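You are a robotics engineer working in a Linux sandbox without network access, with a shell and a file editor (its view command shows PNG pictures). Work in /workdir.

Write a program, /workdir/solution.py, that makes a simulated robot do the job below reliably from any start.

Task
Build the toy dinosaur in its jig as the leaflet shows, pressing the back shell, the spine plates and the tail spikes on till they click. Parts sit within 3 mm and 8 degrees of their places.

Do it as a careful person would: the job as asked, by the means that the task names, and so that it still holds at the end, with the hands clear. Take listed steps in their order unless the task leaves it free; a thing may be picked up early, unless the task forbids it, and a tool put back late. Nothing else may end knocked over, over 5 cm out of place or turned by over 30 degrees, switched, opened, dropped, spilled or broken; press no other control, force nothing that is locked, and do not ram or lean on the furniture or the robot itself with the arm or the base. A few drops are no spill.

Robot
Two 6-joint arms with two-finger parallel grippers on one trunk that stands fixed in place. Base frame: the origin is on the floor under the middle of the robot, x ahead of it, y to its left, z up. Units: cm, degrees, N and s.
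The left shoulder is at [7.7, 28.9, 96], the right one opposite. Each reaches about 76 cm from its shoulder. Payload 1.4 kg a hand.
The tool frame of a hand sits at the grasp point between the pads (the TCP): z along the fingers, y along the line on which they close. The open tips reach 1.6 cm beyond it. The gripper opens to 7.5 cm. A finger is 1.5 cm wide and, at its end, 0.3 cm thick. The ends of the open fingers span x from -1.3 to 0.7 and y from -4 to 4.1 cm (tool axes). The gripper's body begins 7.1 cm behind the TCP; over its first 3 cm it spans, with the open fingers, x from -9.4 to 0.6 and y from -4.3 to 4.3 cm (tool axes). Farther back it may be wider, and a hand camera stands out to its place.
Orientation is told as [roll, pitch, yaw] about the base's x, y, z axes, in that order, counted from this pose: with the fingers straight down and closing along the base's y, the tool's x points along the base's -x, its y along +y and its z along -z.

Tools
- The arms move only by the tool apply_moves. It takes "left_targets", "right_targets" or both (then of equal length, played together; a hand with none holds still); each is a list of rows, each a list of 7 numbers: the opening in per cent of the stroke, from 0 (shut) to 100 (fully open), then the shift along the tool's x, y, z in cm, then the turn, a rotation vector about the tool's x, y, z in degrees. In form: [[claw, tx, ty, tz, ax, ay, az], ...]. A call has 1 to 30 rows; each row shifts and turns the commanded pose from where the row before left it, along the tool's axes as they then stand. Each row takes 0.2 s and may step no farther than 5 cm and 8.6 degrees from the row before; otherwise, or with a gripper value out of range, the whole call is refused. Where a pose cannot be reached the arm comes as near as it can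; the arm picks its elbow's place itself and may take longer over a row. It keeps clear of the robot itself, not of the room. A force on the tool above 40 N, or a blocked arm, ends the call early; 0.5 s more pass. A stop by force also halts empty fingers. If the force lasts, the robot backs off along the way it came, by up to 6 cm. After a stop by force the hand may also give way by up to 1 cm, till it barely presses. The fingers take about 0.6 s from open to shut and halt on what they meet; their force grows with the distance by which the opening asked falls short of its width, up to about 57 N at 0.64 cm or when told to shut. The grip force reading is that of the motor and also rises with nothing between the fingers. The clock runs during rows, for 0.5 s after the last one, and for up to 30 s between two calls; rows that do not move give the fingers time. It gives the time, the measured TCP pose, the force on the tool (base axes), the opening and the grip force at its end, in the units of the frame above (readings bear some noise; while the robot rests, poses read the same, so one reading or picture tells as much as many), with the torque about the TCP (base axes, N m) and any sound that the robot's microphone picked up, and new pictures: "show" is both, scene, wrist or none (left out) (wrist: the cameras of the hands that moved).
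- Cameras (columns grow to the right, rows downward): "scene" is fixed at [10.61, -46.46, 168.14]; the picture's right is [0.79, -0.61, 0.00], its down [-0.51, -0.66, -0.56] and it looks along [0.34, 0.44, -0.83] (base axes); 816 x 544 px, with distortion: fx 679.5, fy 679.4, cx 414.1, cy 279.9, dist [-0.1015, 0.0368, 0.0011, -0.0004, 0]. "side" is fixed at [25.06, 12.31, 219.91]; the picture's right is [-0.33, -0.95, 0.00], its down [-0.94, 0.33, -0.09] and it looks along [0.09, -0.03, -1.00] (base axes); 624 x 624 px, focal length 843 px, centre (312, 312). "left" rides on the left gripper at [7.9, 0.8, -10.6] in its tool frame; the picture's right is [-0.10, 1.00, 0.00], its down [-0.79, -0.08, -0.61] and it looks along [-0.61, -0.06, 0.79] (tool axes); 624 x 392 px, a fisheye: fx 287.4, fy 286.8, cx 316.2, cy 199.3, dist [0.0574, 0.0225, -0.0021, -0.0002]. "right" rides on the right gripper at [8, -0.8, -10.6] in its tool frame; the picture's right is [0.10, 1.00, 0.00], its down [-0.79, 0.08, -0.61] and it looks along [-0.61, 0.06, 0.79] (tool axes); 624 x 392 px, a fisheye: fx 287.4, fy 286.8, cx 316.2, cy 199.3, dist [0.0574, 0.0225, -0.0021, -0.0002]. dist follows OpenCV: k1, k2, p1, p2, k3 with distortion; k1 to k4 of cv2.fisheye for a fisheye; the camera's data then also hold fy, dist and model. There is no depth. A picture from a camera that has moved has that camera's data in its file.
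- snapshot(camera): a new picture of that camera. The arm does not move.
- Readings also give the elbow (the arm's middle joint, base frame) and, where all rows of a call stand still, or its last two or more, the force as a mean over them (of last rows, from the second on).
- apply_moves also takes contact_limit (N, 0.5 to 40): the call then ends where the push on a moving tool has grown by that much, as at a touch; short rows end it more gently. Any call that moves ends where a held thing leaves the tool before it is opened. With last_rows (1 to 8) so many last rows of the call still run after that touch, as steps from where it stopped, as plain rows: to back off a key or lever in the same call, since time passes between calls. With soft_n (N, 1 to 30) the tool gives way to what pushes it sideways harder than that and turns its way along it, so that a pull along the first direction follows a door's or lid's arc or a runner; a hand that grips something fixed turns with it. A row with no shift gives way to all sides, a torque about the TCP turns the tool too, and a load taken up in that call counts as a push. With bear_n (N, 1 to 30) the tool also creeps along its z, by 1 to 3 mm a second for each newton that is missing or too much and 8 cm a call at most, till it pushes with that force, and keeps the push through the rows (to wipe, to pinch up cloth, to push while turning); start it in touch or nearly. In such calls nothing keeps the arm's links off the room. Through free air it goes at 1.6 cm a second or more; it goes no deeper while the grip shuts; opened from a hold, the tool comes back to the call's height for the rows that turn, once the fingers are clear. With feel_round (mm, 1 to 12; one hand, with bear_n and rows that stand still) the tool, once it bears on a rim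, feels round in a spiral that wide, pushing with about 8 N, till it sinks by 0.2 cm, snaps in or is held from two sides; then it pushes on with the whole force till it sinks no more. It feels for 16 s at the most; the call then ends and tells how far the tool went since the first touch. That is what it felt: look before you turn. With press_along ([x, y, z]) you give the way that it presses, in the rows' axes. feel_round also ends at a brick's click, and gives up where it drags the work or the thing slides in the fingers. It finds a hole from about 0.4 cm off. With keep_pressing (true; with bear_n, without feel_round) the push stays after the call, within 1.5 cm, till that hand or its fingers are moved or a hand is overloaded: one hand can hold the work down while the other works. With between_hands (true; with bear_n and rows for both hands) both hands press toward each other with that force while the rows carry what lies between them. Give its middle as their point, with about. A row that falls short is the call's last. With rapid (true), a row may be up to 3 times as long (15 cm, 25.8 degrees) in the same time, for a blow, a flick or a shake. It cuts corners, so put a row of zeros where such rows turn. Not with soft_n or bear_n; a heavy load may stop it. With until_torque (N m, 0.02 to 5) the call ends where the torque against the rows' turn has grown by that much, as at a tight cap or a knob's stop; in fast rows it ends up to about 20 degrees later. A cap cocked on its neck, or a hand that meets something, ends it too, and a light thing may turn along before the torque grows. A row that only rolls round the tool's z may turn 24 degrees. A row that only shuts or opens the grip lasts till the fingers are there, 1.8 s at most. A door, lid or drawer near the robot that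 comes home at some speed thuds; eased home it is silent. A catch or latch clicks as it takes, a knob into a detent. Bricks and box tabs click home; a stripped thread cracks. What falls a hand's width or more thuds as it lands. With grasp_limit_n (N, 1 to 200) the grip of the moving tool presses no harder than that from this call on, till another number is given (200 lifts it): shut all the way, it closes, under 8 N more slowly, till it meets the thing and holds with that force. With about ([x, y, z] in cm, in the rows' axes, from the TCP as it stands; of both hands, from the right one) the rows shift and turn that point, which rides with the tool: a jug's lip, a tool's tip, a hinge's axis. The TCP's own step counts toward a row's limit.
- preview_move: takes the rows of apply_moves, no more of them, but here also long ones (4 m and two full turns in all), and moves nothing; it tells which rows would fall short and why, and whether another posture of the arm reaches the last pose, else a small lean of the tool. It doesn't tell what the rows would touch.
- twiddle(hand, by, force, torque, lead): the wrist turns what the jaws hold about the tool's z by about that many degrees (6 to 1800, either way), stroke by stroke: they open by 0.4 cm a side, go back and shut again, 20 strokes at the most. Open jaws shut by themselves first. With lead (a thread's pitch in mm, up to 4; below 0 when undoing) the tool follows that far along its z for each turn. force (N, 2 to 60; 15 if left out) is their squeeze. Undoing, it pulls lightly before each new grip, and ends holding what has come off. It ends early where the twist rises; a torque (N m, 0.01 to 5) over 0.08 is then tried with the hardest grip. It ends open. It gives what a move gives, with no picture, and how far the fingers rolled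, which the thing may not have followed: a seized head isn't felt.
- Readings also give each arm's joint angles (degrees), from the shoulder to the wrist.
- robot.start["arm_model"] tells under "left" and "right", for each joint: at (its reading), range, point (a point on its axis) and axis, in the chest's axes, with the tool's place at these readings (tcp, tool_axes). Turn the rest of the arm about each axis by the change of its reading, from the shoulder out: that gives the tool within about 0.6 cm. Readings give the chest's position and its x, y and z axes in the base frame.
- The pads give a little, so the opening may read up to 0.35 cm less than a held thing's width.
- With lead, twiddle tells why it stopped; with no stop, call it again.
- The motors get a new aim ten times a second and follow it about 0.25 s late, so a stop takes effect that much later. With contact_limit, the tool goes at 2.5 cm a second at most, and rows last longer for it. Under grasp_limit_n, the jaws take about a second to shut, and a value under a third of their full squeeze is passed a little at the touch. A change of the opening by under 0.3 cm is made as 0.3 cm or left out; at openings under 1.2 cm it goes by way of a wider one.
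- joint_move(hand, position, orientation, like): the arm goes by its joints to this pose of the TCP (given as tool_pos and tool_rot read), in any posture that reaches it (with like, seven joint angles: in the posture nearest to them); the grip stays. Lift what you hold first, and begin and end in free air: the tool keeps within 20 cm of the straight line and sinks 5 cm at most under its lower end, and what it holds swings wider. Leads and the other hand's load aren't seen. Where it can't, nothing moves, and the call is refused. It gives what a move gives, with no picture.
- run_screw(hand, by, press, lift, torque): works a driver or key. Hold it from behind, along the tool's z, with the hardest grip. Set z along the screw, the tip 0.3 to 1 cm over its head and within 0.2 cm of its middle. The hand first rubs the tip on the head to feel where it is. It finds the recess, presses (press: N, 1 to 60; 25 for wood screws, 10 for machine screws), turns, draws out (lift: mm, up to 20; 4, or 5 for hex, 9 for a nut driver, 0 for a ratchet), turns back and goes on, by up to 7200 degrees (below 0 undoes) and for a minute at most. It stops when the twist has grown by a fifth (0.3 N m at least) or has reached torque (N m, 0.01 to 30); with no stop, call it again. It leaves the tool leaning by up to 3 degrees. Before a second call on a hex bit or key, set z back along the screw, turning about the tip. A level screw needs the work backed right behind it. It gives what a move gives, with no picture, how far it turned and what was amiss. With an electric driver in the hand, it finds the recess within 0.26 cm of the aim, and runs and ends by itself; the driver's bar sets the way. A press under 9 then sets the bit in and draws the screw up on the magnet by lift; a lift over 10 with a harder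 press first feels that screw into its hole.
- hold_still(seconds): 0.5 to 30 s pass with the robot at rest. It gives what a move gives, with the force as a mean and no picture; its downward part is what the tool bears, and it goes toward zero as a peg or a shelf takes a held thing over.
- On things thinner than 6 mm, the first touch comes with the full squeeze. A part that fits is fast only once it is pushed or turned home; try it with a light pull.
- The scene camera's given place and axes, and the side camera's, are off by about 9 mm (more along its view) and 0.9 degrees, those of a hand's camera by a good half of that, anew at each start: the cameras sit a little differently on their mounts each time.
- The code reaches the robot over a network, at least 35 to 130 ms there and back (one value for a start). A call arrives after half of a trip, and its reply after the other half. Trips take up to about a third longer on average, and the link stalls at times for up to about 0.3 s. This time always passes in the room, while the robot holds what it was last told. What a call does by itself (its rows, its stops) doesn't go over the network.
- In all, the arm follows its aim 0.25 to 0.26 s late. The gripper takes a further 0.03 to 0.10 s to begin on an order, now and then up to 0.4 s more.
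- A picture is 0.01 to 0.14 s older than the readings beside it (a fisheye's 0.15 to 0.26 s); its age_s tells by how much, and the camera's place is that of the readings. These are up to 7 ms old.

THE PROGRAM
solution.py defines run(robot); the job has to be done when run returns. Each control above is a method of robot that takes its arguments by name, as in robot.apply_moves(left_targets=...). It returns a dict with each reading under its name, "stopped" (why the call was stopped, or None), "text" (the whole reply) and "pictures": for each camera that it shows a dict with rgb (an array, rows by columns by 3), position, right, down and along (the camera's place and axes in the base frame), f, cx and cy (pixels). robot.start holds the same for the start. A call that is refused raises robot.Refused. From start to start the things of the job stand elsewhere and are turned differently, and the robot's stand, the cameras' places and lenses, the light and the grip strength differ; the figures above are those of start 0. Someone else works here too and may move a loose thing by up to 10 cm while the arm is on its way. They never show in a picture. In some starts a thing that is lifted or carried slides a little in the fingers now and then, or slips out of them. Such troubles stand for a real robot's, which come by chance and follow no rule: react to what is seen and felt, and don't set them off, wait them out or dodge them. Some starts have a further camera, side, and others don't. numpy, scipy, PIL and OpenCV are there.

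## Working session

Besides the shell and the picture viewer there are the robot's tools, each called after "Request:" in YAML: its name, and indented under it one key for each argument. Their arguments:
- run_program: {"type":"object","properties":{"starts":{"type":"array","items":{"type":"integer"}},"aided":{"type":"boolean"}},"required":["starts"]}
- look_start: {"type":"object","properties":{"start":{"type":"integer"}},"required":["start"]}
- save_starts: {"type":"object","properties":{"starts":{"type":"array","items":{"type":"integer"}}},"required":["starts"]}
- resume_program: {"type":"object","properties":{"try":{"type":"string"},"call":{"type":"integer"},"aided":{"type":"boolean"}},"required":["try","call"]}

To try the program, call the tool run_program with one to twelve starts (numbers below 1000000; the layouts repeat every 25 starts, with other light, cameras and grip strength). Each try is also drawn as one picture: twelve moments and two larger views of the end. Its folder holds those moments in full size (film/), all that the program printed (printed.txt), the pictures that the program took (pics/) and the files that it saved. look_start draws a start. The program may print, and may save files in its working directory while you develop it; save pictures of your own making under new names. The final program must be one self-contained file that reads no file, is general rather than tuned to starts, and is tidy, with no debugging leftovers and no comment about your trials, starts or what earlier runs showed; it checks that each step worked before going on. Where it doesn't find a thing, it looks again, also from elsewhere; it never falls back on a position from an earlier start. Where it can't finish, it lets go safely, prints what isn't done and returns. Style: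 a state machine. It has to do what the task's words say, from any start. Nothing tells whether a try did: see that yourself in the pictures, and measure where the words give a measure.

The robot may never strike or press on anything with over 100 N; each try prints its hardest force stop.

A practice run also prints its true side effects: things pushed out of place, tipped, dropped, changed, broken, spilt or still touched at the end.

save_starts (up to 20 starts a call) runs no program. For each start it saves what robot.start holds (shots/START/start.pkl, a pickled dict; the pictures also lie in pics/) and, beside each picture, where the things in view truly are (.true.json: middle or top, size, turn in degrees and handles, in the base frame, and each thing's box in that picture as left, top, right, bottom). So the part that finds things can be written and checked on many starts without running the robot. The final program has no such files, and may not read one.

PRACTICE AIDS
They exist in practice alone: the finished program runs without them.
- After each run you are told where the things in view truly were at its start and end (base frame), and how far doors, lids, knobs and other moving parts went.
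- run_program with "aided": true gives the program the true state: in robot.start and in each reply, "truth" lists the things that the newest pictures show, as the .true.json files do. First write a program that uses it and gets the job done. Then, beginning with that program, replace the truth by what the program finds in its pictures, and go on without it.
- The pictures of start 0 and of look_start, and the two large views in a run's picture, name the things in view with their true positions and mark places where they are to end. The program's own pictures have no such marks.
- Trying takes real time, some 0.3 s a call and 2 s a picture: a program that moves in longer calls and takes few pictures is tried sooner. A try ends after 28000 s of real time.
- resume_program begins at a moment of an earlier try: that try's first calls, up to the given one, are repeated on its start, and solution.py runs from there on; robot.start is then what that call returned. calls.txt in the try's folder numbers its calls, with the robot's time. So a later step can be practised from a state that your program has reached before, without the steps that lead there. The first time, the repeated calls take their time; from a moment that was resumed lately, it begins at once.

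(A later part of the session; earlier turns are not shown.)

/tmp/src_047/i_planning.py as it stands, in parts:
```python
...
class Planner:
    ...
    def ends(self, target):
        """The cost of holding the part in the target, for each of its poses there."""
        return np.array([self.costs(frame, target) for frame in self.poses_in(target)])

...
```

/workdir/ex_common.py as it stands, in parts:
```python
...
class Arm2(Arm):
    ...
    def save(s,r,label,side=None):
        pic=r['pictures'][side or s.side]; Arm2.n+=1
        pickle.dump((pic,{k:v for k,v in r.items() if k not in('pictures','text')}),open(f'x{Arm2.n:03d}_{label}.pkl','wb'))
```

Request:
run_program:
  starts: [109,110,111,112,113,114,115,116,117,118,119,120]

```text
start 109: the program ran to its end; ended at 2544 s after 1928 calls; force stops 0; side effects: none; picture: runs/047_start109/film.png
truly, at the start (base frame, cm): belly shell middle [49.8, 32.3, 74.1], turned 22.0 degrees; dinosaur leg middle [43.6, 20.5, 75.6], turned -3.0 degrees; dinosaur leg middle [48.3, 21.8, 75.6], turned -16.0 degrees; dinosaur leg middle [47.1, 8.8, 75.6], turned -118.0 degrees; dinosaur leg middle [47.1, 2.3, 75.6], turned -160.0 degrees; dinosaur head middle [23.7, -18.1, 74.1], turned -39.0 degrees; dinosaur tail middle [49.8, -28.0, 74.1], turned -89.0 degrees; back shell middle [38.8, 44.4, 74.1], turned 2.0 degrees; small spine plate middle [41.0, -31.0, 74.6], turned -90.0 degrees; medium spine plate middle [41.0, -41.0, 74.9], turned -90.0 degrees; large spine plate middle [46.5, -31.0, 75.2], turned -90.0 degrees; medium spine plate middle [41.0, -26.0, 74.9], turned -90.0 degrees; small spine plate middle [46.5, -26.0, 74.6], turned -90.0 degrees; medium spine plate middle [46.5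, -36.0, 74.9], turned -90.0 degrees; small spine plate middle [41.0, -36.0, 74.6], turned -90.0 degrees; small spine plate middle [46.5, -41.0, 74.6], turned -90.0 degrees
truly, at the end (base frame, cm): belly shell middle [36.1, -0.4, 77.3], turned -90.0 degrees; dinosaur leg middle [39.4, 2.9, 76.7], turned -87.0 degrees; dinosaur leg middle [32.8, 2.9, 76.7], turned 87.0 degrees; dinosaur leg middle [39.4, -3.5, 76.7], turned -87.0 degrees; dinosaur leg middle [32.8, -3.5, 76.7], turned 87.0 degrees; dinosaur head middle [36.1, 10.0, 78.4], turned -90.0 degrees; dinosaur tail middle [36.0, -13.0, 78.3], turned -90.0 degrees; back shell middle [36.1, -0.4, 80.2], turned 90.0 degrees; small spine plate middle [36.1, 4.4, 82.5], turned -89.0 degrees; medium spine plate middle [36.1, -2.8, 83.2], turned 91.0 degrees; large spine plate middle [36.1, -0.4, 83.5], turned -90.0 degrees; medium spine plate middle [36.1, 2.0, 83.2], turned -90.0 degrees; small spine plate middle [36.1, 8.2, 80.3], turned -89.0 degrees; medium spine plate middle [36.0, -8.8, 80.5], turned 90.0 degrees; small spine plate middle [36.1, -5.2, 82.5], turned -90.0 degrees; small spine plate middle [36.0, -11.5, 79.8], turned 90.0 degrees
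The dinosaur is built.

start 110: the program ran to its end; ended at 2314 s after 1840 calls; force stops 0; side effects: none; picture: runs/047_start110/film.png
truly, at the start (base frame, cm): belly shell middle [37.0, 35.0, 74.1], turned -91.0 degrees; dinosaur leg middle [24.0, 18.8, 75.6], turned -63.0 degrees; dinosaur leg middle [45.2, 1.0, 75.6], turned -18.0 degrees; dinosaur leg middle [46.1, 16.0, 75.6], turned 79.0 degrees; dinosaur leg middle [23.5, 28.7, 75.6], turned -9.0 degrees; dinosaur head middle [20.8, -22.9, 74.1], turned 123.0 degrees; dinosaur tail middle [21.9, -8.5, 74.1], turned -126.0 degrees; back shell middle [48.0, 28.5, 74.9], turned -73.0 degrees; small spine plate middle [41.0, -31.0, 74.6], turned -90.0 degrees; medium spine plate middle [41.0, -41.0, 74.9], turned -90.0 degrees; large spine plate middle [46.5, -31.0, 75.2], turned -90.0 degrees; medium spine plate middle [41.0, -26.0, 74.9], turned -90.0 degrees; small spine plate middle [46.5, -26.0, 74.6], turned -90.0 degrees; medium spine plate middle [46.5, -36.0, 74.9], turned -90.0 degrees; small spine plate middle [41.0, -36.0, 74.6], turned -90.0 degrees; small spine plate middle [46.5, -41.0, 74.6], turned -90.0 degrees
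truly, at the end (base frame, cm): belly shell middle [36.0, -0.1, 77.3], turned -90.0 degrees; dinosaur leg middle [39.3, 3.0, 76.7], turned -94.0 degrees; dinosaur leg middle [32.7, 3.0, 76.7], turned 94.0 degrees; dinosaur leg middle [32.7, -3.4, 76.6], turned 92.0 degrees; dinosaur leg middle [39.3, -3.4, 76.7], turned -94.0 degrees; dinosaur head middle [36.1, 10.2, 78.4], turned -90.0 degrees; dinosaur tail middle [36.0, -12.7, 78.3], turned -89.0 degrees; back shell middle [36.0, -0.1, 80.2], turned -90.0 degrees; small spine plate middle [36.0, 4.7, 82.5], turned -89.0 degrees; medium spine plate middle [36.0, -2.5, 83.2], turned 90.0 degrees; large spine plate middle [36.0, -0.1, 83.5], turned -90.0 degrees; medium spine plate middle [36.0, 2.3, 83.2], turned -90.0 degrees; small spine plate middle [36.1, 8.4, 80.3], turned 90.0 degrees; medium spine plate middle [35.9, -8.6, 80.5], turned 90.0 degrees; small spine plate middle [36.0, -4.9, 82.5], turned -91.0 degrees; small spine plate middle [36.0, -11.3, 79.8], turned 92.0 degrees
The dinosaur is built.

start 111: the program ran to its end; ended at 2419 s after 1916 calls; force stops 0; side effects: none; picture: runs/047_start111/film.png
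truly, at the start (base frame, cm): belly shell middle [24.8, 22.1, 74.1], turned -78.0 degrees; dinosaur leg middle [36.2, 39.7, 75.6], turned -87.0 degrees; dinosaur leg middle [19.0, 37.9, 75.6], turned 31.0 degrees; dinosaur leg middle [49.1, 13.4, 75.6], turned 125.0 degrees; dinosaur leg middle [46.3, 24.0, 75.6], turned -111.0 degrees; dinosaur head middle [28.3, -21.8, 74.1], turned -104.0 degrees; dinosaur tail middle [25.2, -1.1, 74.1], turned -111.0 degrees; back shell middle [47.9, 36.4, 74.9], turned -103.0 degrees; small spine plate middle [41.0, -21.0, 74.6], turned -90.0 degrees; medium spine plate middle [41.0, -31.0, 74.9], turned -90.0 degrees; large spine plate middle [46.5, -21.0, 75.2], turned -90.0 degrees; medium spine plate middle [41.0, -16.0, 74.9], turned -90.0 degrees; small spine plate middle [46.5, -16.0, 74.6], turned -90.0 degrees; medium spine plate middle [46.5, -26.0, 74.9], turned -90.0 degrees; small spine plate middle [41.0, -26.0, 74.6], turned -90.0 degrees; small spine plate middle [46.5, -31.0, 74.6], turned -90.0 degrees
truly, at the end (base frame, cm): belly shell middle [36.0, 9.9, 77.3], turned -90.0 degrees; dinosaur leg middle [32.7, 6.6, 76.6], turned 93.0 degrees; dinosaur leg middle [39.3, 6.6, 76.7], turned -92.0 degrees; dinosaur leg middle [32.7, 13.0, 76.6], turned 92.0 degrees; dinosaur leg middle [39.3, 13.0, 76.7], turned -93.0 degrees; dinosaur head middle [36.1, 20.2, 78.4], turned -91.0 degrees; dinosaur tail middle [36.1, -2.7, 78.3], turned -90.0 degrees; back shell middle [36.0, 9.9, 80.2], turned 90.0 degrees; small spine plate middle [36.0, 5.1, 82.5], turned -88.0 degrees; medium spine plate middle [36.0, 7.5, 83.2], turned -89.0 degrees; large spine plate middle [36.0, 9.9, 83.5], turned -91.0 degrees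; medium spine plate middle [36.0, 12.3, 83.2], turned -90.0 degrees; small spine plate middle [36.1, 18.4, 80.3], turned -89.0 degrees; medium spine plate middle [36.1, 1.5, 80.5], turned 91.0 degrees; small spine plate middle [36.0, 14.7, 82.5], turned 90.0 degrees; small spine plate middle [36.1, -1.2, 79.8], turned 91.0 degrees
The dinosaur is built.

start 112: the program ran to its end; ended at 1926 s after 1615 calls; force stops 0; side effects: none; picture: runs/047_start112/film.png
truly, at the start (base frame, cm): belly shell middle [46.5, 34.5, 74.1], turned -86.0 degrees; dinosaur leg middle [33.6, 32.4, 75.6], turned 5.0 degrees; dinosaur leg middle [38.5, 41.4, 75.6], turned -104.0 degrees; dinosaur leg middle [37.9, 51.3, 73.1], turned -179.0 degrees; dinosaur leg middle [33.8, 18.7, 75.6], turned -141.0 degrees; dinosaur head middle [65.9, -24.3, 73.3], turned -16.0 degrees; dinosaur tail middle [34.8, -3.2, 74.1], turned -87.0 degrees; back shell middle [65.1, 35.4, 74.2], turned 162.0 degrees; small spine plate middle [51.0, -21.0, 74.6], turned -90.0 degrees; medium spine plate middle [51.0, -31.0, 74.9], turned -90.0 degrees; large spine plate middle [56.5, -21.0, 75.2], turned -90.0 degrees; medium spine plate middle [51.0, -16.0, 74.9], turned -90.0 degrees; small spine plate middle [56.5, -16.0, 74.6], turned -90.0 degrees; medium spine plate middle [56.5, -26.0, 74.9], turned -90.0 degrees; small spine plate middle [51.0, -26.0, 74.6], turned -90.0 degrees; small spine plate middle [56.5, -31.0, 74.6], turned -90.0 degrees
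truly, at the end (base frame, cm): belly shell middle [45.9, 9.7, 77.3], turned -91.0 degrees; dinosaur leg middle [42.7, 12.9, 76.6], turned 90.0 degrees; dinosaur leg middle [49.3, 12.9, 76.7], turned -90.0 degrees; dinosaur leg middle [42.6, 6.5, 76.7], turned 90.0 degrees; dinosaur leg middle [49.2, 6.4, 76.6], turned -91.0 degrees; dinosaur head middle [46.0, 20.1, 78.4], turned -90.0 degrees; dinosaur tail middle [45.9, -2.9, 78.3], turned -89.0 degrees; back shell middle [45.9, 9.7, 80.2], turned 89.0 degrees; small spine plate middle [46.0, 14.5, 82.5], turned -94.0 degrees; medium spine plate middle [45.9, 7.3, 83.2], turned 85.0 degrees; large spine plate middle [45.9, 9.7, 83.5], turned -90.0 degrees; medium spine plate middle [46.0, 12.1, 83.2], turned -89.0 degrees; small spine plate middle [45.9, -1.5, 79.8], turned -89.0 degrees; medium spine plate middle [45.9, 1.2, 80.5], turned -89.0 degrees; small spine plate middle [45.9, 4.9, 82.5], turned -90.0 degrees; small spine plate middle [46.0, 18.2, 80.3], turned 90.0 degrees
The dinosaur is built.

start 113: the program ran to its end; ended at 2276 s after 1733 calls; force stops 0; side effects: none; picture: runs/047_start113/film.png
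truly, at the start (base frame, cm): belly shell middle [25.0, -0.3, 74.1], turned 86.0 degrees; dinosaur leg middle [26.5, -12.9, 75.6], turned -86.0 degrees; dinosaur leg middle [45.1, 14.2, 75.6], turned -85.0 degrees; dinosaur leg middle [29.0, 26.9, 73.1], turned 157.0 degrees; dinosaur leg middle [66.1, 7.2, 74.8], turned 56.0 degrees; dinosaur head middle [27.0, -44.2, 74.1], turned 54.0 degrees; dinosaur tail middle [31.7, -31.0, 74.1], turned 82.0 degrees; back shell middle [51.0, 10.5, 74.9], turned -93.0 degrees; small spine plate middle [46.0, -46.0, 74.6], turned -90.0 degrees; medium spine plate middle [46.0, -56.0, 74.9], turned -90.0 degrees; large spine plate middle [51.5, -46.0, 75.2], turned -90.0 degrees; medium spine plate middle [46.0, -41.0, 74.9], turned -90.0 degrees; small spine plate middle [51.5, -41.0, 74.6], turned -90.0 degrees; medium spine plate middle [51.5, -51.0, 74.9], turned -90.0 degrees; small spine plate middle [46.0, -51.0, 74.6], turned -90.0 degrees; small spine plate middle [51.5, -56.0, 74.6], turned -90.0 degrees
truly, at the end (base frame, cm): belly shell middle [41.1, -15.1, 77.3], turned 91.0 degrees; dinosaur leg middle [44.4, -11.9, 76.6], turned -89.0 degrees; dinosaur leg middle [37.8, -18.3, 76.6], turned 88.0 degrees; dinosaur leg middle [44.5, -18.3, 76.7], turned -89.0 degrees; dinosaur leg middle [37.8, -11.9, 76.6], turned 89.0 degrees; dinosaur head middle [41.2, -4.7, 78.4], turned -91.0 degrees; dinosaur tail middle [41.3, -27.7, 78.3], turned -90.0 degrees; back shell middle [41.1, -15.1, 80.2], turned -89.0 degrees; small spine plate middle [41.0, -10.3, 82.5], turned 91.0 degrees; medium spine plate middle [41.2, -17.5, 83.2], turned -89.0 degrees; large spine plate middle [41.1, -15.1, 83.5], turned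 92.0 degrees; medium spine plate middle [41.1, -12.7, 83.2], turned -89.0 degrees; small spine plate middle [41.1, -6.6, 80.3], turned -91.0 degrees; medium spine plate middle [41.2, -23.5, 80.5], turned 90.0 degrees; small spine plate middle [41.2, -19.9, 82.5], turned -87.0 degrees; small spine plate middle [41.3, -26.2, 79.8], turned 91.0 degrees
The dinosaur is built.

start 114: the program ran to its end; ended at 2298 s after 1873 calls; force stops 0; side effects: none; picture: runs/047_start114/film.png
truly, at the start (base frame, cm): belly shell middle [39.6, 44.6, 74.1], turned -78.0 degrees; dinosaur leg middle [26.5, 44.9, 75.6], turned 2.0 degrees; dinosaur leg middle [41.8, 60.1, 74.8], turned -132.0 degrees; dinosaur leg middle [64.3, 36.4, 74.8], turned -94.0 degrees; dinosaur leg middle [27.4, 28.4, 75.6], turned -148.0 degrees; dinosaur head middle [30.6, -23.1, 74.1], turned -103.0 degrees; dinosaur tail middle [24.7, 5.0, 74.1], turned 94.0 degrees; back shell middle [52.2, 43.7, 74.9], turned 80.0 degrees; small spine plate middle [46.0, -16.0, 74.6], turned -90.0 degrees; medium spine plate middle [46.0, -26.0, 74.9], turned -90.0 degrees; large spine plate middle [51.5, -16.0, 75.2], turned -90.0 degrees; medium spine plate middle [46.0, -11.0, 74.9], turned -90.0 degrees; small spine plate middle [51.5, -11.0, 74.6], turned -90.0 degrees; medium spine plate middle [51.5, -21.0, 74.9], turned -90.0 degrees; small spine plate middle [46.0, -21.0, 74.6], turned -90.0 degrees; small spine plate middle [51.5, -26.0, 74.6], turned -90.0 degrees
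truly, at the end (base frame, cm): belly shell middle [41.0, 14.8, 77.3], turned -89.0 degrees; dinosaur leg middle [44.3, 18.0, 76.7], turned -93.0 degrees; dinosaur leg middle [37.8, 11.5, 76.6], turned 94.0 degrees; dinosaur leg middle [44.4, 11.6, 76.7], turned -92.0 degrees; dinosaur leg middle [37.7, 17.9, 76.6], turned 92.0 degrees; dinosaur head middle [41.0, 25.2, 78.4], turned -90.0 degrees; dinosaur tail middle [41.2, 2.2, 78.3], turned -90.0 degrees; back shell middle [41.0, 14.8, 80.2], turned -89.0 degrees; small spine plate middle [41.0, 19.6, 82.5], turned -91.0 degrees; medium spine plate middle [41.1, 12.4, 83.2], turned 91.0 degrees; large spine plate middle [41.0, 14.8, 83.5], turned -89.0 degrees; medium spine plate middle [41.0, 17.2, 83.2], turned -88.0 degrees; small spine plate middle [41.0, 23.3, 80.3], turned -89.0 degrees; medium spine plate middle [41.2, 6.3, 80.5], turned -88.0 degrees; small spine plate middle [41.2, 3.6, 79.8], turned 91.0 degrees; small spine plate middle [41.1, 10.0, 82.5], turned 91.0 degrees
The dinosaur is built.

start 115: the program ran to its end; ended at 2794 s after 2282 calls; force stops 0; side effects: none; picture: runs/047_start115/film.png
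truly, at the start (base frame, cm): belly shell middle [47.2, 39.6, 74.1], turned -98.0 degrees; dinosaur leg middle [44.6, 51.6, 74.8], turned 67.0 degrees; dinosaur leg middle [27.8, 45.0, 74.8], turned 90.0 degrees; dinosaur leg middle [29.9, 31.0, 75.6], turned 35.0 degrees; dinosaur leg middle [36.3, 22.8, 75.6], turned -126.0 degrees; dinosaur head middle [30.3, -26.0, 74.1], turned -92.0 degrees; dinosaur tail middle [29.8, -2.1, 74.1], turned 75.0 degrees; back shell middle [64.4, 34.2, 74.2], turned 139.0 degrees; small spine plate middle [51.0, -21.0, 74.6], turned -90.0 degrees; medium spine plate middle [51.0, -31.0, 74.9], turned -90.0 degrees; large spine plate middle [56.5, -21.0, 75.2], turned -90.0 degrees; medium spine plate middle [51.0, -16.0, 74.9], turned -90.0 degrees; small spine plate middle [56.5, -16.0, 74.6], turned -90.0 degrees; medium spine plate middle [56.5, -26.0, 74.9], turned -90.0 degrees; small spine plate middle [51.0, -26.0, 74.6], turned -90.0 degrees; small spine plate middle [56.5, -31.0, 74.6], turned -90.0 degrees
truly, at the end (base frame, cm): belly shell middle [46.1, 9.9, 77.3], turned -89.0 degrees; dinosaur leg middle [42.8, 6.8, 76.6], turned 88.0 degrees; dinosaur leg middle [49.4, 6.7, 76.7], turned -89.0 degrees; dinosaur leg middle [42.8, 13.2, 76.6], turned 87.0 degrees; dinosaur leg middle [49.4, 13.3, 76.7], turned -81.0 degrees; dinosaur head middle [46.0, 20.3, 78.4], turned -89.0 degrees; dinosaur tail middle [46.2, -2.6, 78.3], turned -90.0 degrees; back shell middle [46.1, 9.9, 80.2], turned 90.0 degrees; small spine plate middle [46.1, 14.7, 82.5], turned -90.0 degrees; medium spine plate middle [46.1, 7.5, 83.2], turned 90.0 degrees; large spine plate middle [46.1, 9.9, 83.5], turned -91.0 degrees; medium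 spine plate middle [46.1, 12.3, 83.2], turned -91.0 degrees; small spine plate middle [46.1, 18.5, 80.3], turned -91.0 degrees; medium spine plate middle [46.2, 1.5, 80.5], turned 90.0 degrees; small spine plate middle [46.1, 5.1, 82.5], turned 89.0 degrees; small spine plate middle [46.2, -1.2, 79.8], turned -90.0 degrees
The dinosaur is built.

start 116: the program ran to its end; ended at 2236 s after 1865 calls; force stops 0; side effects: none; picture: runs/047_start116/film.png
truly, at the start (base frame, cm): belly shell middle [43.9, 49.7, 74.1], turned 90.0 degrees; dinosaur leg middle [29.6, 53.2, 75.6], turned 74.0 degrees; dinosaur leg middle [32.6, 28.6, 75.6], turned -106.0 degrees; dinosaur leg middle [69.0, 40.6, 74.8], turned -73.0 degrees; dinosaur leg middle [33.1, 20.7, 75.6], turned 98.0 degrees; dinosaur head middle [30.5, -5.9, 74.1], turned 106.0 degrees; dinosaur tail middle [31.7, 6.2, 74.1], turned 45.0 degrees; back shell middle [60.8, 51.7, 74.9], turned 159.0 degrees; small spine plate middle [51.0, -11.0, 74.6], turned -90.0 degrees; medium spine plate middle [51.0, -21.0, 74.9], turned -90.0 degrees; large spine plate middle [56.5, -11.0, 75.2], turned -90.0 degrees; medium spine plate middle [51.0, -6.0, 74.9], turned -90.0 degrees; small spine plate middle [56.5, -6.0, 74.6], turned -90.0 degrees; medium spine plate middle [56.5, -16.0, 74.9], turned -90.0 degrees; small spine plate middle [51.0, -16.0, 74.6], turned -90.0 degrees; small spine plate middle [56.5, -21.0, 74.6], turned -90.0 degrees
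truly, at the end (base frame, cm): belly shell middle [46.0, 19.8, 77.3], turned 89.0 degrees; dinosaur leg middle [42.7, 23.0, 76.6], turned 89.0 degrees; dinosaur leg middle [49.3, 22.9, 76.7], turned -92.0 degrees; dinosaur leg middle [49.3, 16.5, 76.6], turned -93.0 degrees; dinosaur leg middle [42.6, 16.6, 76.6], turned 90.0 degrees; dinosaur head middle [46.1, 30.2, 78.4], turned -91.0 degrees; dinosaur tail middle [46.1, 7.2, 78.3], turned -89.0 degrees; back shell middle [46.0, 19.8, 80.2], turned 89.0 degrees; small spine plate middle [46.1, 24.6, 82.5], turned -92.0 degrees; medium spine plate middle [46.0, 11.3, 80.5], turned -89.0 degrees; large spine plate middle [46.0, 19.8, 83.5], turned -90.0 degrees; medium spine plate middle [46.0, 22.2, 83.2], turned -89.0 degrees; small spine plate middle [46.1, 8.6, 79.8], turned -87.0 degrees; medium spine plate middle [45.9, 17.4, 83.2], turned -96.0 degrees; small spine plate middle [45.9, 15.0, 82.5], turned -90.0 degrees; small spine plate middle [46.1, 28.3, 80.3], turned -87.0 degrees
The dinosaur is built.

start 117: the program ran to its end; ended at 2665 s after 2163 calls; force stops 0; side effects: none; picture: runs/047_start117/film.png
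truly, at the start (base frame, cm): belly shell middle [51.5, 34.5, 74.1], turned -86.0 degrees; dinosaur leg middle [37.9, 18.5, 75.6], turned -113.0 degrees; dinosaur leg middle [48.7, 53.8, 74.8], turned -27.0 degrees; dinosaur leg middle [40.2, 27.6, 75.6], turned 169.0 degrees; dinosaur leg middle [69.6, 32.5, 74.8], turned -46.0 degrees; dinosaur head middle [42.4, -34.5, 74.1], turned -57.0 degrees; dinosaur tail middle [36.3, 1.6, 74.1], turned -107.0 degrees; back shell middle [68.9, 41.8, 74.3], turned -35.0 degrees; small spine plate middle [56.0, -21.0, 74.6], turned -90.0 degrees; medium spine plate middle [56.0, -31.0, 74.9], turned -90.0 degrees; large spine plate middle [61.5, -21.0, 75.2], turned -90.0 degrees; medium spine plate middle [56.0, -16.0, 74.9], turned -90.0 degrees; small spine plate middle [61.5, -16.0, 74.6], turned -90.0 degrees; medium spine plate middle [61.5, -26.0, 74.9], turned -90.0 degrees; small spine plate middle [56.0, -26.0, 74.6], turned -90.0 degrees; small spine plate middle [61.5, -31.0, 74.6], turned -90.0 degrees
truly, at the end (base frame, cm): belly shell middle [51.0, 9.6, 77.3], turned -90.0 degrees; dinosaur leg middle [54.3, 12.8, 76.7], turned -90.0 degrees; dinosaur leg middle [47.7, 6.5, 76.7], turned 89.0 degrees; dinosaur leg middle [47.7, 12.9, 76.6], turned 90.0 degrees; dinosaur leg middle [54.3, 6.5, 76.6], turned -90.0 degrees; dinosaur head middle [51.1, 20.0, 78.4], turned -90.0 degrees; dinosaur tail middle [51.1, -3.0, 78.3], turned -90.0 degrees; back shell middle [51.0, 9.6, 80.2], turned 90.0 degrees; small spine plate middle [51.0, 4.8, 82.5], turned -89.0 degrees; medium spine plate middle [51.0, 12.0, 83.2], turned 90.0 degrees; large spine plate middle [51.0, 9.6, 83.5], turned -91.0 degrees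; medium spine plate middle [51.0, 7.2, 83.2], turned -89.0 degrees; small spine plate middle [51.1, -1.5, 79.8], turned 93.0 degrees; medium spine plate middle [51.1, 1.2, 80.5], turned -90.0 degrees; small spine plate middle [51.1, 14.4, 82.5], turned -93.0 degrees; small spine plate middle [51.1, 18.2, 80.3], turned -90.0 degrees
The dinosaur is built.

start 118: the program ran to its end; ended at 2238 s after 1763 calls; force stops 0; side effects: none; picture: runs/047_start118/film.png
truly, at the start (base frame, cm): belly shell middle [48.4, 9.7, 74.1], turned 86.0 degrees; dinosaur leg middle [38.1, 34.0, 75.6], turned 9.0 degrees; dinosaur leg middle [17.3, 46.0, 74.8], turned 1.0 degrees; dinosaur leg middle [23.8, 19.4, 75.6], turned 31.0 degrees; dinosaur leg middle [30.7, 31.1, 75.6], turned -114.0 degrees; dinosaur head middle [34.8, -37.9, 73.9], turned -130.0 degrees; dinosaur tail middle [24.8, -3.2, 74.1], turned -87.0 degrees; back shell middle [50.7, 35.9, 74.9], turned -30.0 degrees; small spine plate middle [41.0, -21.0, 74.6], turned -90.0 degrees; medium spine plate middle [41.0, -31.0, 74.9], turned -90.0 degrees; large spine plate middle [46.5, -21.0, 75.2], turned -90.0 degrees; medium spine plate middle [41.0, -16.0, 74.9], turned -90.0 degrees; small spine plate middle [46.5, -16.0, 74.6], turned -90.0 degrees; medium spine plate middle [46.5, -26.0, 74.9], turned -90.0 degrees; small spine plate middle [41.0, -26.0, 74.6], turned -90.0 degrees; small spine plate middle [46.5, -31.0, 74.6], turned -90.0 degrees
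truly, at the end (base frame, cm): belly shell middle [36.1, 9.7, 77.3], turned 90.0 degrees; dinosaur leg middle [32.8, 12.9, 76.7], turned 93.0 degrees; dinosaur leg middle [39.4, 6.5, 76.7], turned -91.0 degrees; dinosaur leg middle [32.7, 6.5, 76.7], turned 95.0 degrees; dinosaur leg middle [39.4, 12.9, 76.7], turned -91.0 degrees; dinosaur head middle [36.1, 20.1, 78.4], turned -89.0 degrees; dinosaur tail middle [36.0, -3.0, 78.3], turned -91.0 degrees; back shell middle [36.1, 9.7, 80.2], turned -90.0 degrees; small spine plate middle [36.1, 14.5, 82.5], turned -90.0 degrees; medium spine plate middle [36.1, 7.3, 83.2], turned -89.0 degrees; large spine plate middle [36.1, 9.7, 83.5], turned -90.0 degrees; medium spine plate middle [36.1, 12.1, 83.2], turned -88.0 degrees; small spine plate middle [36.1, 18.3, 80.3], turned -90.0 degrees; medium spine plate middle [36.1, 1.2, 80.5], turned 91.0 degrees; small spine plate middle [36.1, 4.9, 82.5], turned -89.0 degrees; small spine plate middle [36.0, -1.5, 79.8], turned 90.0 degrees
The dinosaur is built.

start 119: the program ran to its end; ended at 2671 s after 2118 calls; force stops 0; side effects: none; picture: runs/047_start119/film.png
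truly, at the start (base frame, cm): belly shell middle [35.7, 58.8, 74.1], turned -107.0 degrees; dinosaur leg middle [27.0, 30.7, 75.6], turned 137.0 degrees; dinosaur leg middle [21.4, 22.6, 75.6], turned -125.0 degrees; dinosaur leg middle [36.9, 43.4, 75.6], turned -123.0 degrees; dinosaur leg middle [49.4, 21.0, 75.6], turned 23.0 degrees; dinosaur head middle [65.5, -17.2, 73.3], turned 121.0 degrees; dinosaur tail middle [21.6, 4.5, 74.1], turned -113.0 degrees; back shell middle [56.3, 50.5, 74.1], turned -111.0 degrees; small spine plate middle [41.0, -11.0, 74.6], turned -90.0 degrees; medium spine plate middle [41.0, -21.0, 74.9], turned -90.0 degrees; large spine plate middle [46.5, -11.0, 75.2], turned -90.0 degrees; medium spine plate middle [41.0, -6.0, 74.9], turned -90.0 degrees; small spine plate middle [46.5, -6.0, 74.6], turned -90.0 degrees; medium spine plate middle [46.5, -16.0, 74.9], turned -90.0 degrees; small spine plate middle [41.0, -16.0, 74.6], turned -90.0 degrees; small spine plate middle [46.5, -21.0, 74.6], turned -90.0 degrees
truly, at the end (base frame, cm): belly shell middle [36.0, 19.6, 77.3], turned 89.0 degrees; dinosaur leg middle [39.4, 16.4, 76.6], turned -89.0 degrees; dinosaur leg middle [32.7, 16.4, 76.7], turned 91.0 degrees; dinosaur leg middle [39.3, 22.8, 76.6], turned -89.0 degrees; dinosaur leg middle [32.7, 22.8, 76.6], turned 91.0 degrees; dinosaur head middle [36.1, 30.0, 78.4], turned -91.0 degrees; dinosaur tail middle [36.0, 7.1, 78.3], turned -89.0 degrees; back shell middle [36.0, 19.6, 80.2], turned -91.0 degrees; small spine plate middle [36.0, 24.4, 82.5], turned 90.0 degrees; medium spine plate middle [36.0, 17.2, 83.2], turned -88.0 degrees; large spine plate middle [36.0, 19.6, 83.5], turned -90.0 degrees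; medium spine plate middle [36.0, 22.0, 83.2], turned 88.0 degrees; small spine plate middle [36.1, 28.2, 80.3], turned -91.0 degrees; medium spine plate middle [36.0, 11.2, 80.5], turned -87.0 degrees; small spine plate middle [36.0, 14.8, 82.5], turned -91.0 degrees; small spine plate middle [36.0, 8.5, 79.8], turned 91.0 degrees
The dinosaur is built.

start 120: the program ran to its end; ended at 2394 s after 1875 calls; force stops 0; side effects: none; picture: runs/047_start120/film.png
truly, at the start (base frame, cm): belly shell middle [23.8, 49.2, 74.1], turned -146.0 degrees; dinosaur leg middle [19.6, 22.6, 75.6], turned 66.0 degrees; dinosaur leg middle [33.6, 55.3, 75.6], turned 180.0 degrees; dinosaur leg middle [27.6, 37.9, 75.6], turned -175.0 degrees; dinosaur leg middle [57.4, 43.9, 74.8], turned -174.0 degrees; dinosaur head middle [26.5, -24.0, 74.1], turned 153.0 degrees; dinosaur tail middle [24.8, 6.8, 74.1], turned -87.0 degrees; back shell middle [40.2, 44.4, 74.9], turned 41.0 degrees; small spine plate middle [41.0, -11.0, 74.6], turned -90.0 degrees; medium spine plate middle [41.0, -21.0, 74.9], turned -90.0 degrees; large spine plate middle [46.5, -11.0, 75.2], turned -90.0 degrees; medium spine plate middle [41.0, -6.0, 74.9], turned -90.0 degrees; small spine plate middle [46.5, -6.0, 74.6], turned -90.0 degrees; medium spine plate middle [46.5, -16.0, 74.9], turned -90.0 degrees; small spine plate middle [41.0, -16.0, 74.6], turned -90.0 degrees; small spine plate middle [46.5, -21.0, 74.6], turned -90.0 degrees
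truly, at the end (base frame, cm): belly shell middle [36.0, 19.7, 77.3], turned -91.0 degrees; dinosaur leg middle [39.2, 16.5, 76.6], turned -89.0 degrees; dinosaur leg middle [32.7, 23.0, 76.6], turned 89.0 degrees; dinosaur leg middle [39.3, 22.9, 76.6], turned -91.0 degrees; dinosaur leg middle [32.6, 16.5, 76.7], turned 92.0 degrees; dinosaur head middle [36.1, 30.2, 78.4], turned -91.0 degrees; dinosaur tail middle [35.8, 7.1, 78.3], turned -90.0 degrees; back shell middle [36.0, 19.7, 80.2], turned 89.0 degrees; small spine plate middle [36.0, 24.5, 82.5], turned -90.0 degrees; medium spine plate middle [35.9, 17.3, 83.2], turned -90.0 degrees; large spine plate middle [36.0, 19.7, 83.5], turned -91.0 degrees; medium spine plate middle [36.0, 22.1, 83.2], turned -93.0 degrees; small spine plate middle [35.9, 14.9, 82.5], turned -91.0 degrees; medium spine plate middle [35.8, 11.3, 80.5], turned -89.0 degrees; small spine plate middle [36.1, 28.3, 80.3], turned -90.0 degrees; small spine plate middle [35.8, 8.6, 79.8], turned 91.0 degrees
The dinosaur is built.
```

```bash
cd /workdir && ls runs/047_start115 runs/047_start115/film && python3 -c "
from PIL import Image
im=Image.open('runs/047_start115/film.png'); print(im.size)"; ls runs/047_start115/pics | tail -3; ls runs/047_start115/pics | wc -l; tail -3 runs/047_start115/calls.txt | cut -c1-250
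```

```text
runs/047_start115:
calls.txt
film
film.png
pics
printed.txt
solution.py

runs/047_start115/film:
00_0s.png
01_71s.png
02_132s.png
03_252s.png
04_489s.png
05_672s.png
06_957s.png
07_1180s.png
08_1610s.png
09_2197s.png
10_2468s.png
11_2794s.png
(1280, 1000)
974_left.png
988_left.json
988_left.png
630
2280 2785.2 s apply_moves
2281 2785.9 s apply_moves
2282 2794.0 s apply_moves
```

View /workdir/runs/047_start115/film.png

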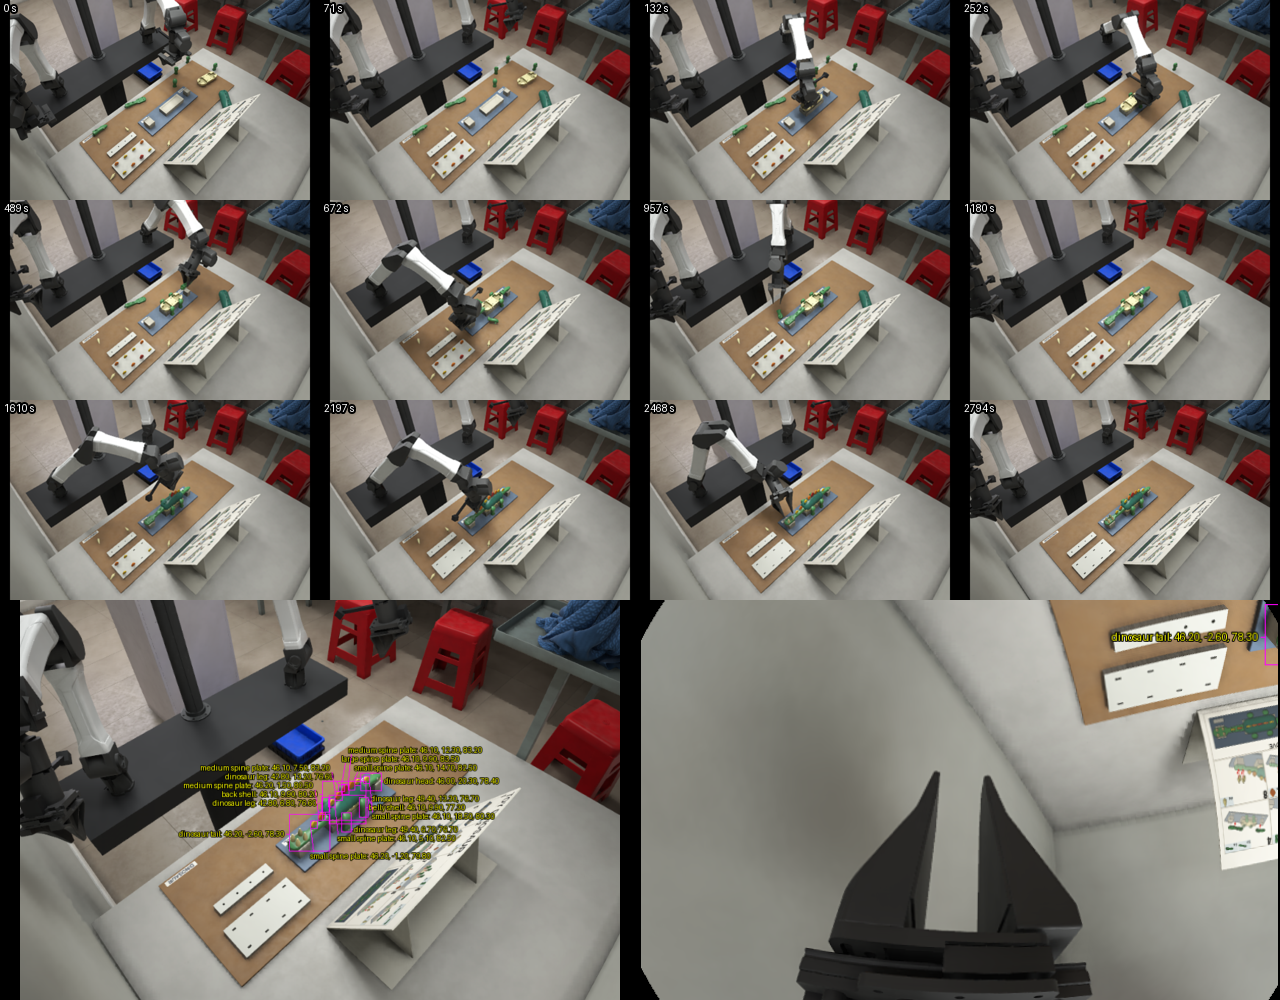

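```bash
cd /workdir && for s in 109 115; do ls runs/047_start$s/pics/*.png | sed 's/.*\///' | sort -n | tail -8 | tr '\n' ' '; echo; done; cat runs/047_start115/pics/$(ls runs/047_start115/pics | grep json | sort -n | tail -1) | head -c 900; echo; grep -n "class Builder" -A230 src/k_builder.py | grep -n "def " ; sed -n '/def inspect/,/^    def /p' src/k_builder.py
```

```text
1955_left.png 1962_left.png 1964_right.png 1965_left.png 1973_left.png 1984_left.png 1995_left.png 2000_right.png 
2309_left.png 2310_right.png 2319_right.png 2335_right.png 2350_right.png 2353_left.png 2356_right.png 2357_right.png 
{"position": [44.49, -11.05, 93.68], "right": [-0.9692, 0.2418, 0.0462], "down": [0.2019, 0.6738, 0.7108], "along": [0.1407, 0.6983, -0.7018], "f": 287.4, "cx": 316.2, "cy": 199.3, "fy": 286.8, "dist": [0.0574, 0.0225, -0.0021, -0.0002], "model": "fisheye", "age_s": 0.209}
4:13-    def __init__(self, robot):
14:23-    def run(self, state):
27:36-    def park(self, arm):
32:41-    def look_at(self, point, distance):
45:54-    def planner_for_load(self, arm):
52:61-    def prepare(self):
62:71-    def survey(self):
74:83-    def search(self):
90:99-    def choose(self):
122:131-    def shove(self):
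135:144-    def fetch(self):
144:153-    def deliver(self):
155:164-    def press_home(self):
172:181-    def straighten(self):
191:200-    def inspect(self):
209:218-    def recover(self):
222:231-    def replan(self):
    def inspect(self):
        """Looks the work over from both sides, and forgets the limbs that are not in their places."""
        self.unchecked = False
        limbs = {site.part: [] for site in itertools.chain(*self.scene.steps[1:3]) if site.part is not None}
        for arm, y in zip(self.arms, (6, -8)):
            self.park(arm.partner)
            for _, posture in viewpoints(arm, np.array([0, y, 5]), 20, self.scene)[:1]:
                self.hands[arm].venture(find_route(arm, posture, self.scene))
                view = self.hands[arm].look(*limbs)
                for part, qualities in limbs.items():
                    if view.faces(part) and share_in_sight(part, view.eye, self.scene.bodies(part) + view.blockers) > 0.3:
                        qualities.append(part.quality)
        note('INSPECT', *('%s %s %s' % (p.name, np.round(q, 2), show(twist_between(p.site.pose, p.pose, p.pivot))) for p, q in limbs.items()))  # dev
        for part, qualities in limbs.items():
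            if max(qualities, default=1) < 0.35 and not self.scene.steps[3][0].done:
                self.scene.forget(part)
        return self.choose

    def recover(self):
```

```bash
cd /workdir && mkdir -p v && cat > dev/endpics.py <<'E'
import sys,glob,json,os,numpy as np
from PIL import Image,ImageDraw
run=sys.argv[1]; starts=sys.argv[2:]
tiles=[]
for s in starts:
    d=f'/workdir/runs/{run}_start{s}/pics'
    fs=sorted(glob.glob(d+'/*_right.png'),key=lambda f:int(os.path.basename(f).split('_')[0]))
    im=Image.open(fs[-1]).convert('RGB').crop((170,20,470,280)).resize((420,364),Image.LANCZOS)
    ImageDraw.Draw(im).text((4,4),s+' '+os.path.basename(fs[-1]),fill=(255,255,0)); tiles.append(im)
W=4; out=Image.new('RGB',(420*W,364*((len(tiles)+W-1)//W)))
for k,t in enumerate(tiles): out.paste(t,(420*(k%W),364*(k//W)))
out.save('/workdir/v/ends.png')
E
python3 dev/endpics.py 047 $(seq 109 120)
```

```text
(no output)
```

View /workdir/v/ends.png

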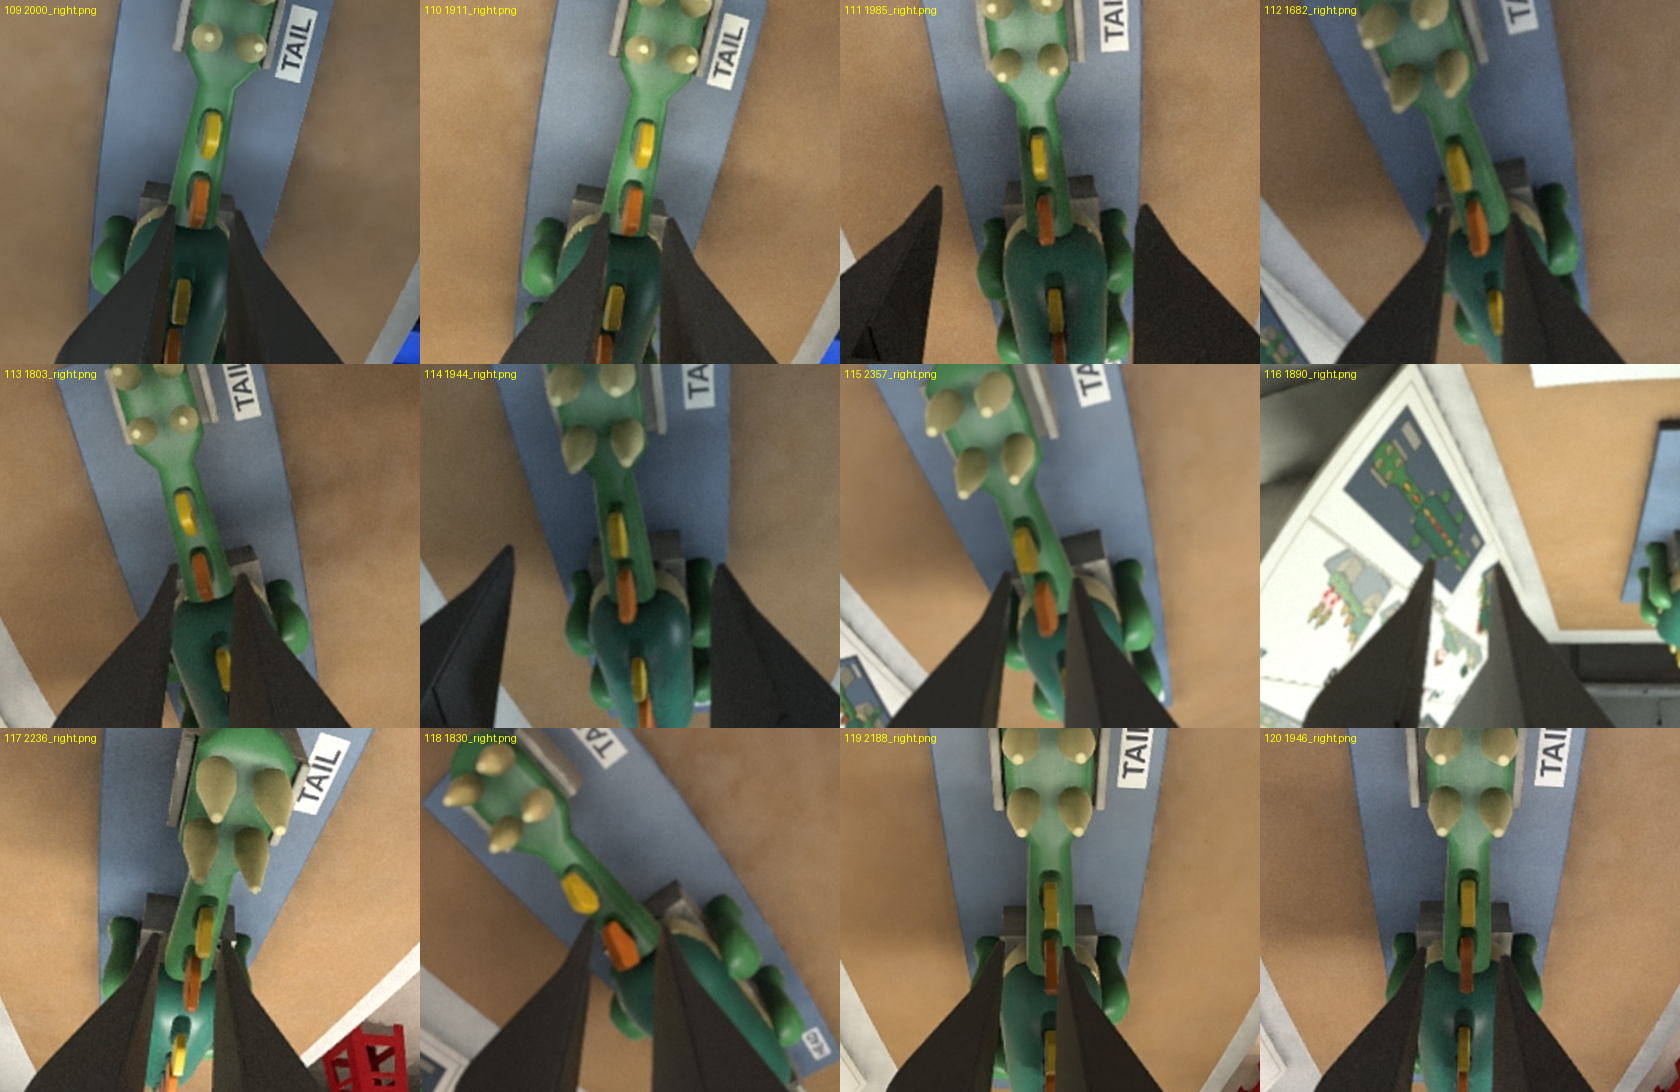

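```bash
cd /workdir && cat > dev/endpics2.py <<'E'
import sys,glob,json,os,numpy as np
from PIL import Image,ImageDraw
tiles=[]
for s,side in [(s,'right') for s in (109,110,111,112,113,114,119,120)]+[(116,'left')]:
    d=f'/workdir/runs/047_start{s}/pics'
    fs=sorted(glob.glob(d+f'/*_{side}.png'),key=lambda f:int(os.path.basename(f).split('_')[0]))
    for f in (fs[-1:] if s!=116 else fs[-3:]):
        im=Image.open(f).convert('RGB')
        im=im.crop((210,0,420,130)).resize((420,260),Image.LANCZOS) if s!=116 else im.resize((420,260),Image.LANCZOS)
        ImageDraw.Draw(im).text((4,4),f'{s} '+os.path.basename(f),fill=(255,255,0)); tiles.append(im)
W=4; out=Image.new('RGB',(420*W,260*((len(tiles)+W-1)//W)))
for k,t in enumerate(tiles): out.paste(t,(420*(k%W),260*(k//W)))
out.save('/workdir/v/ends.png')
E
python3 dev/endpics2.py
```

```text
(no output)
```

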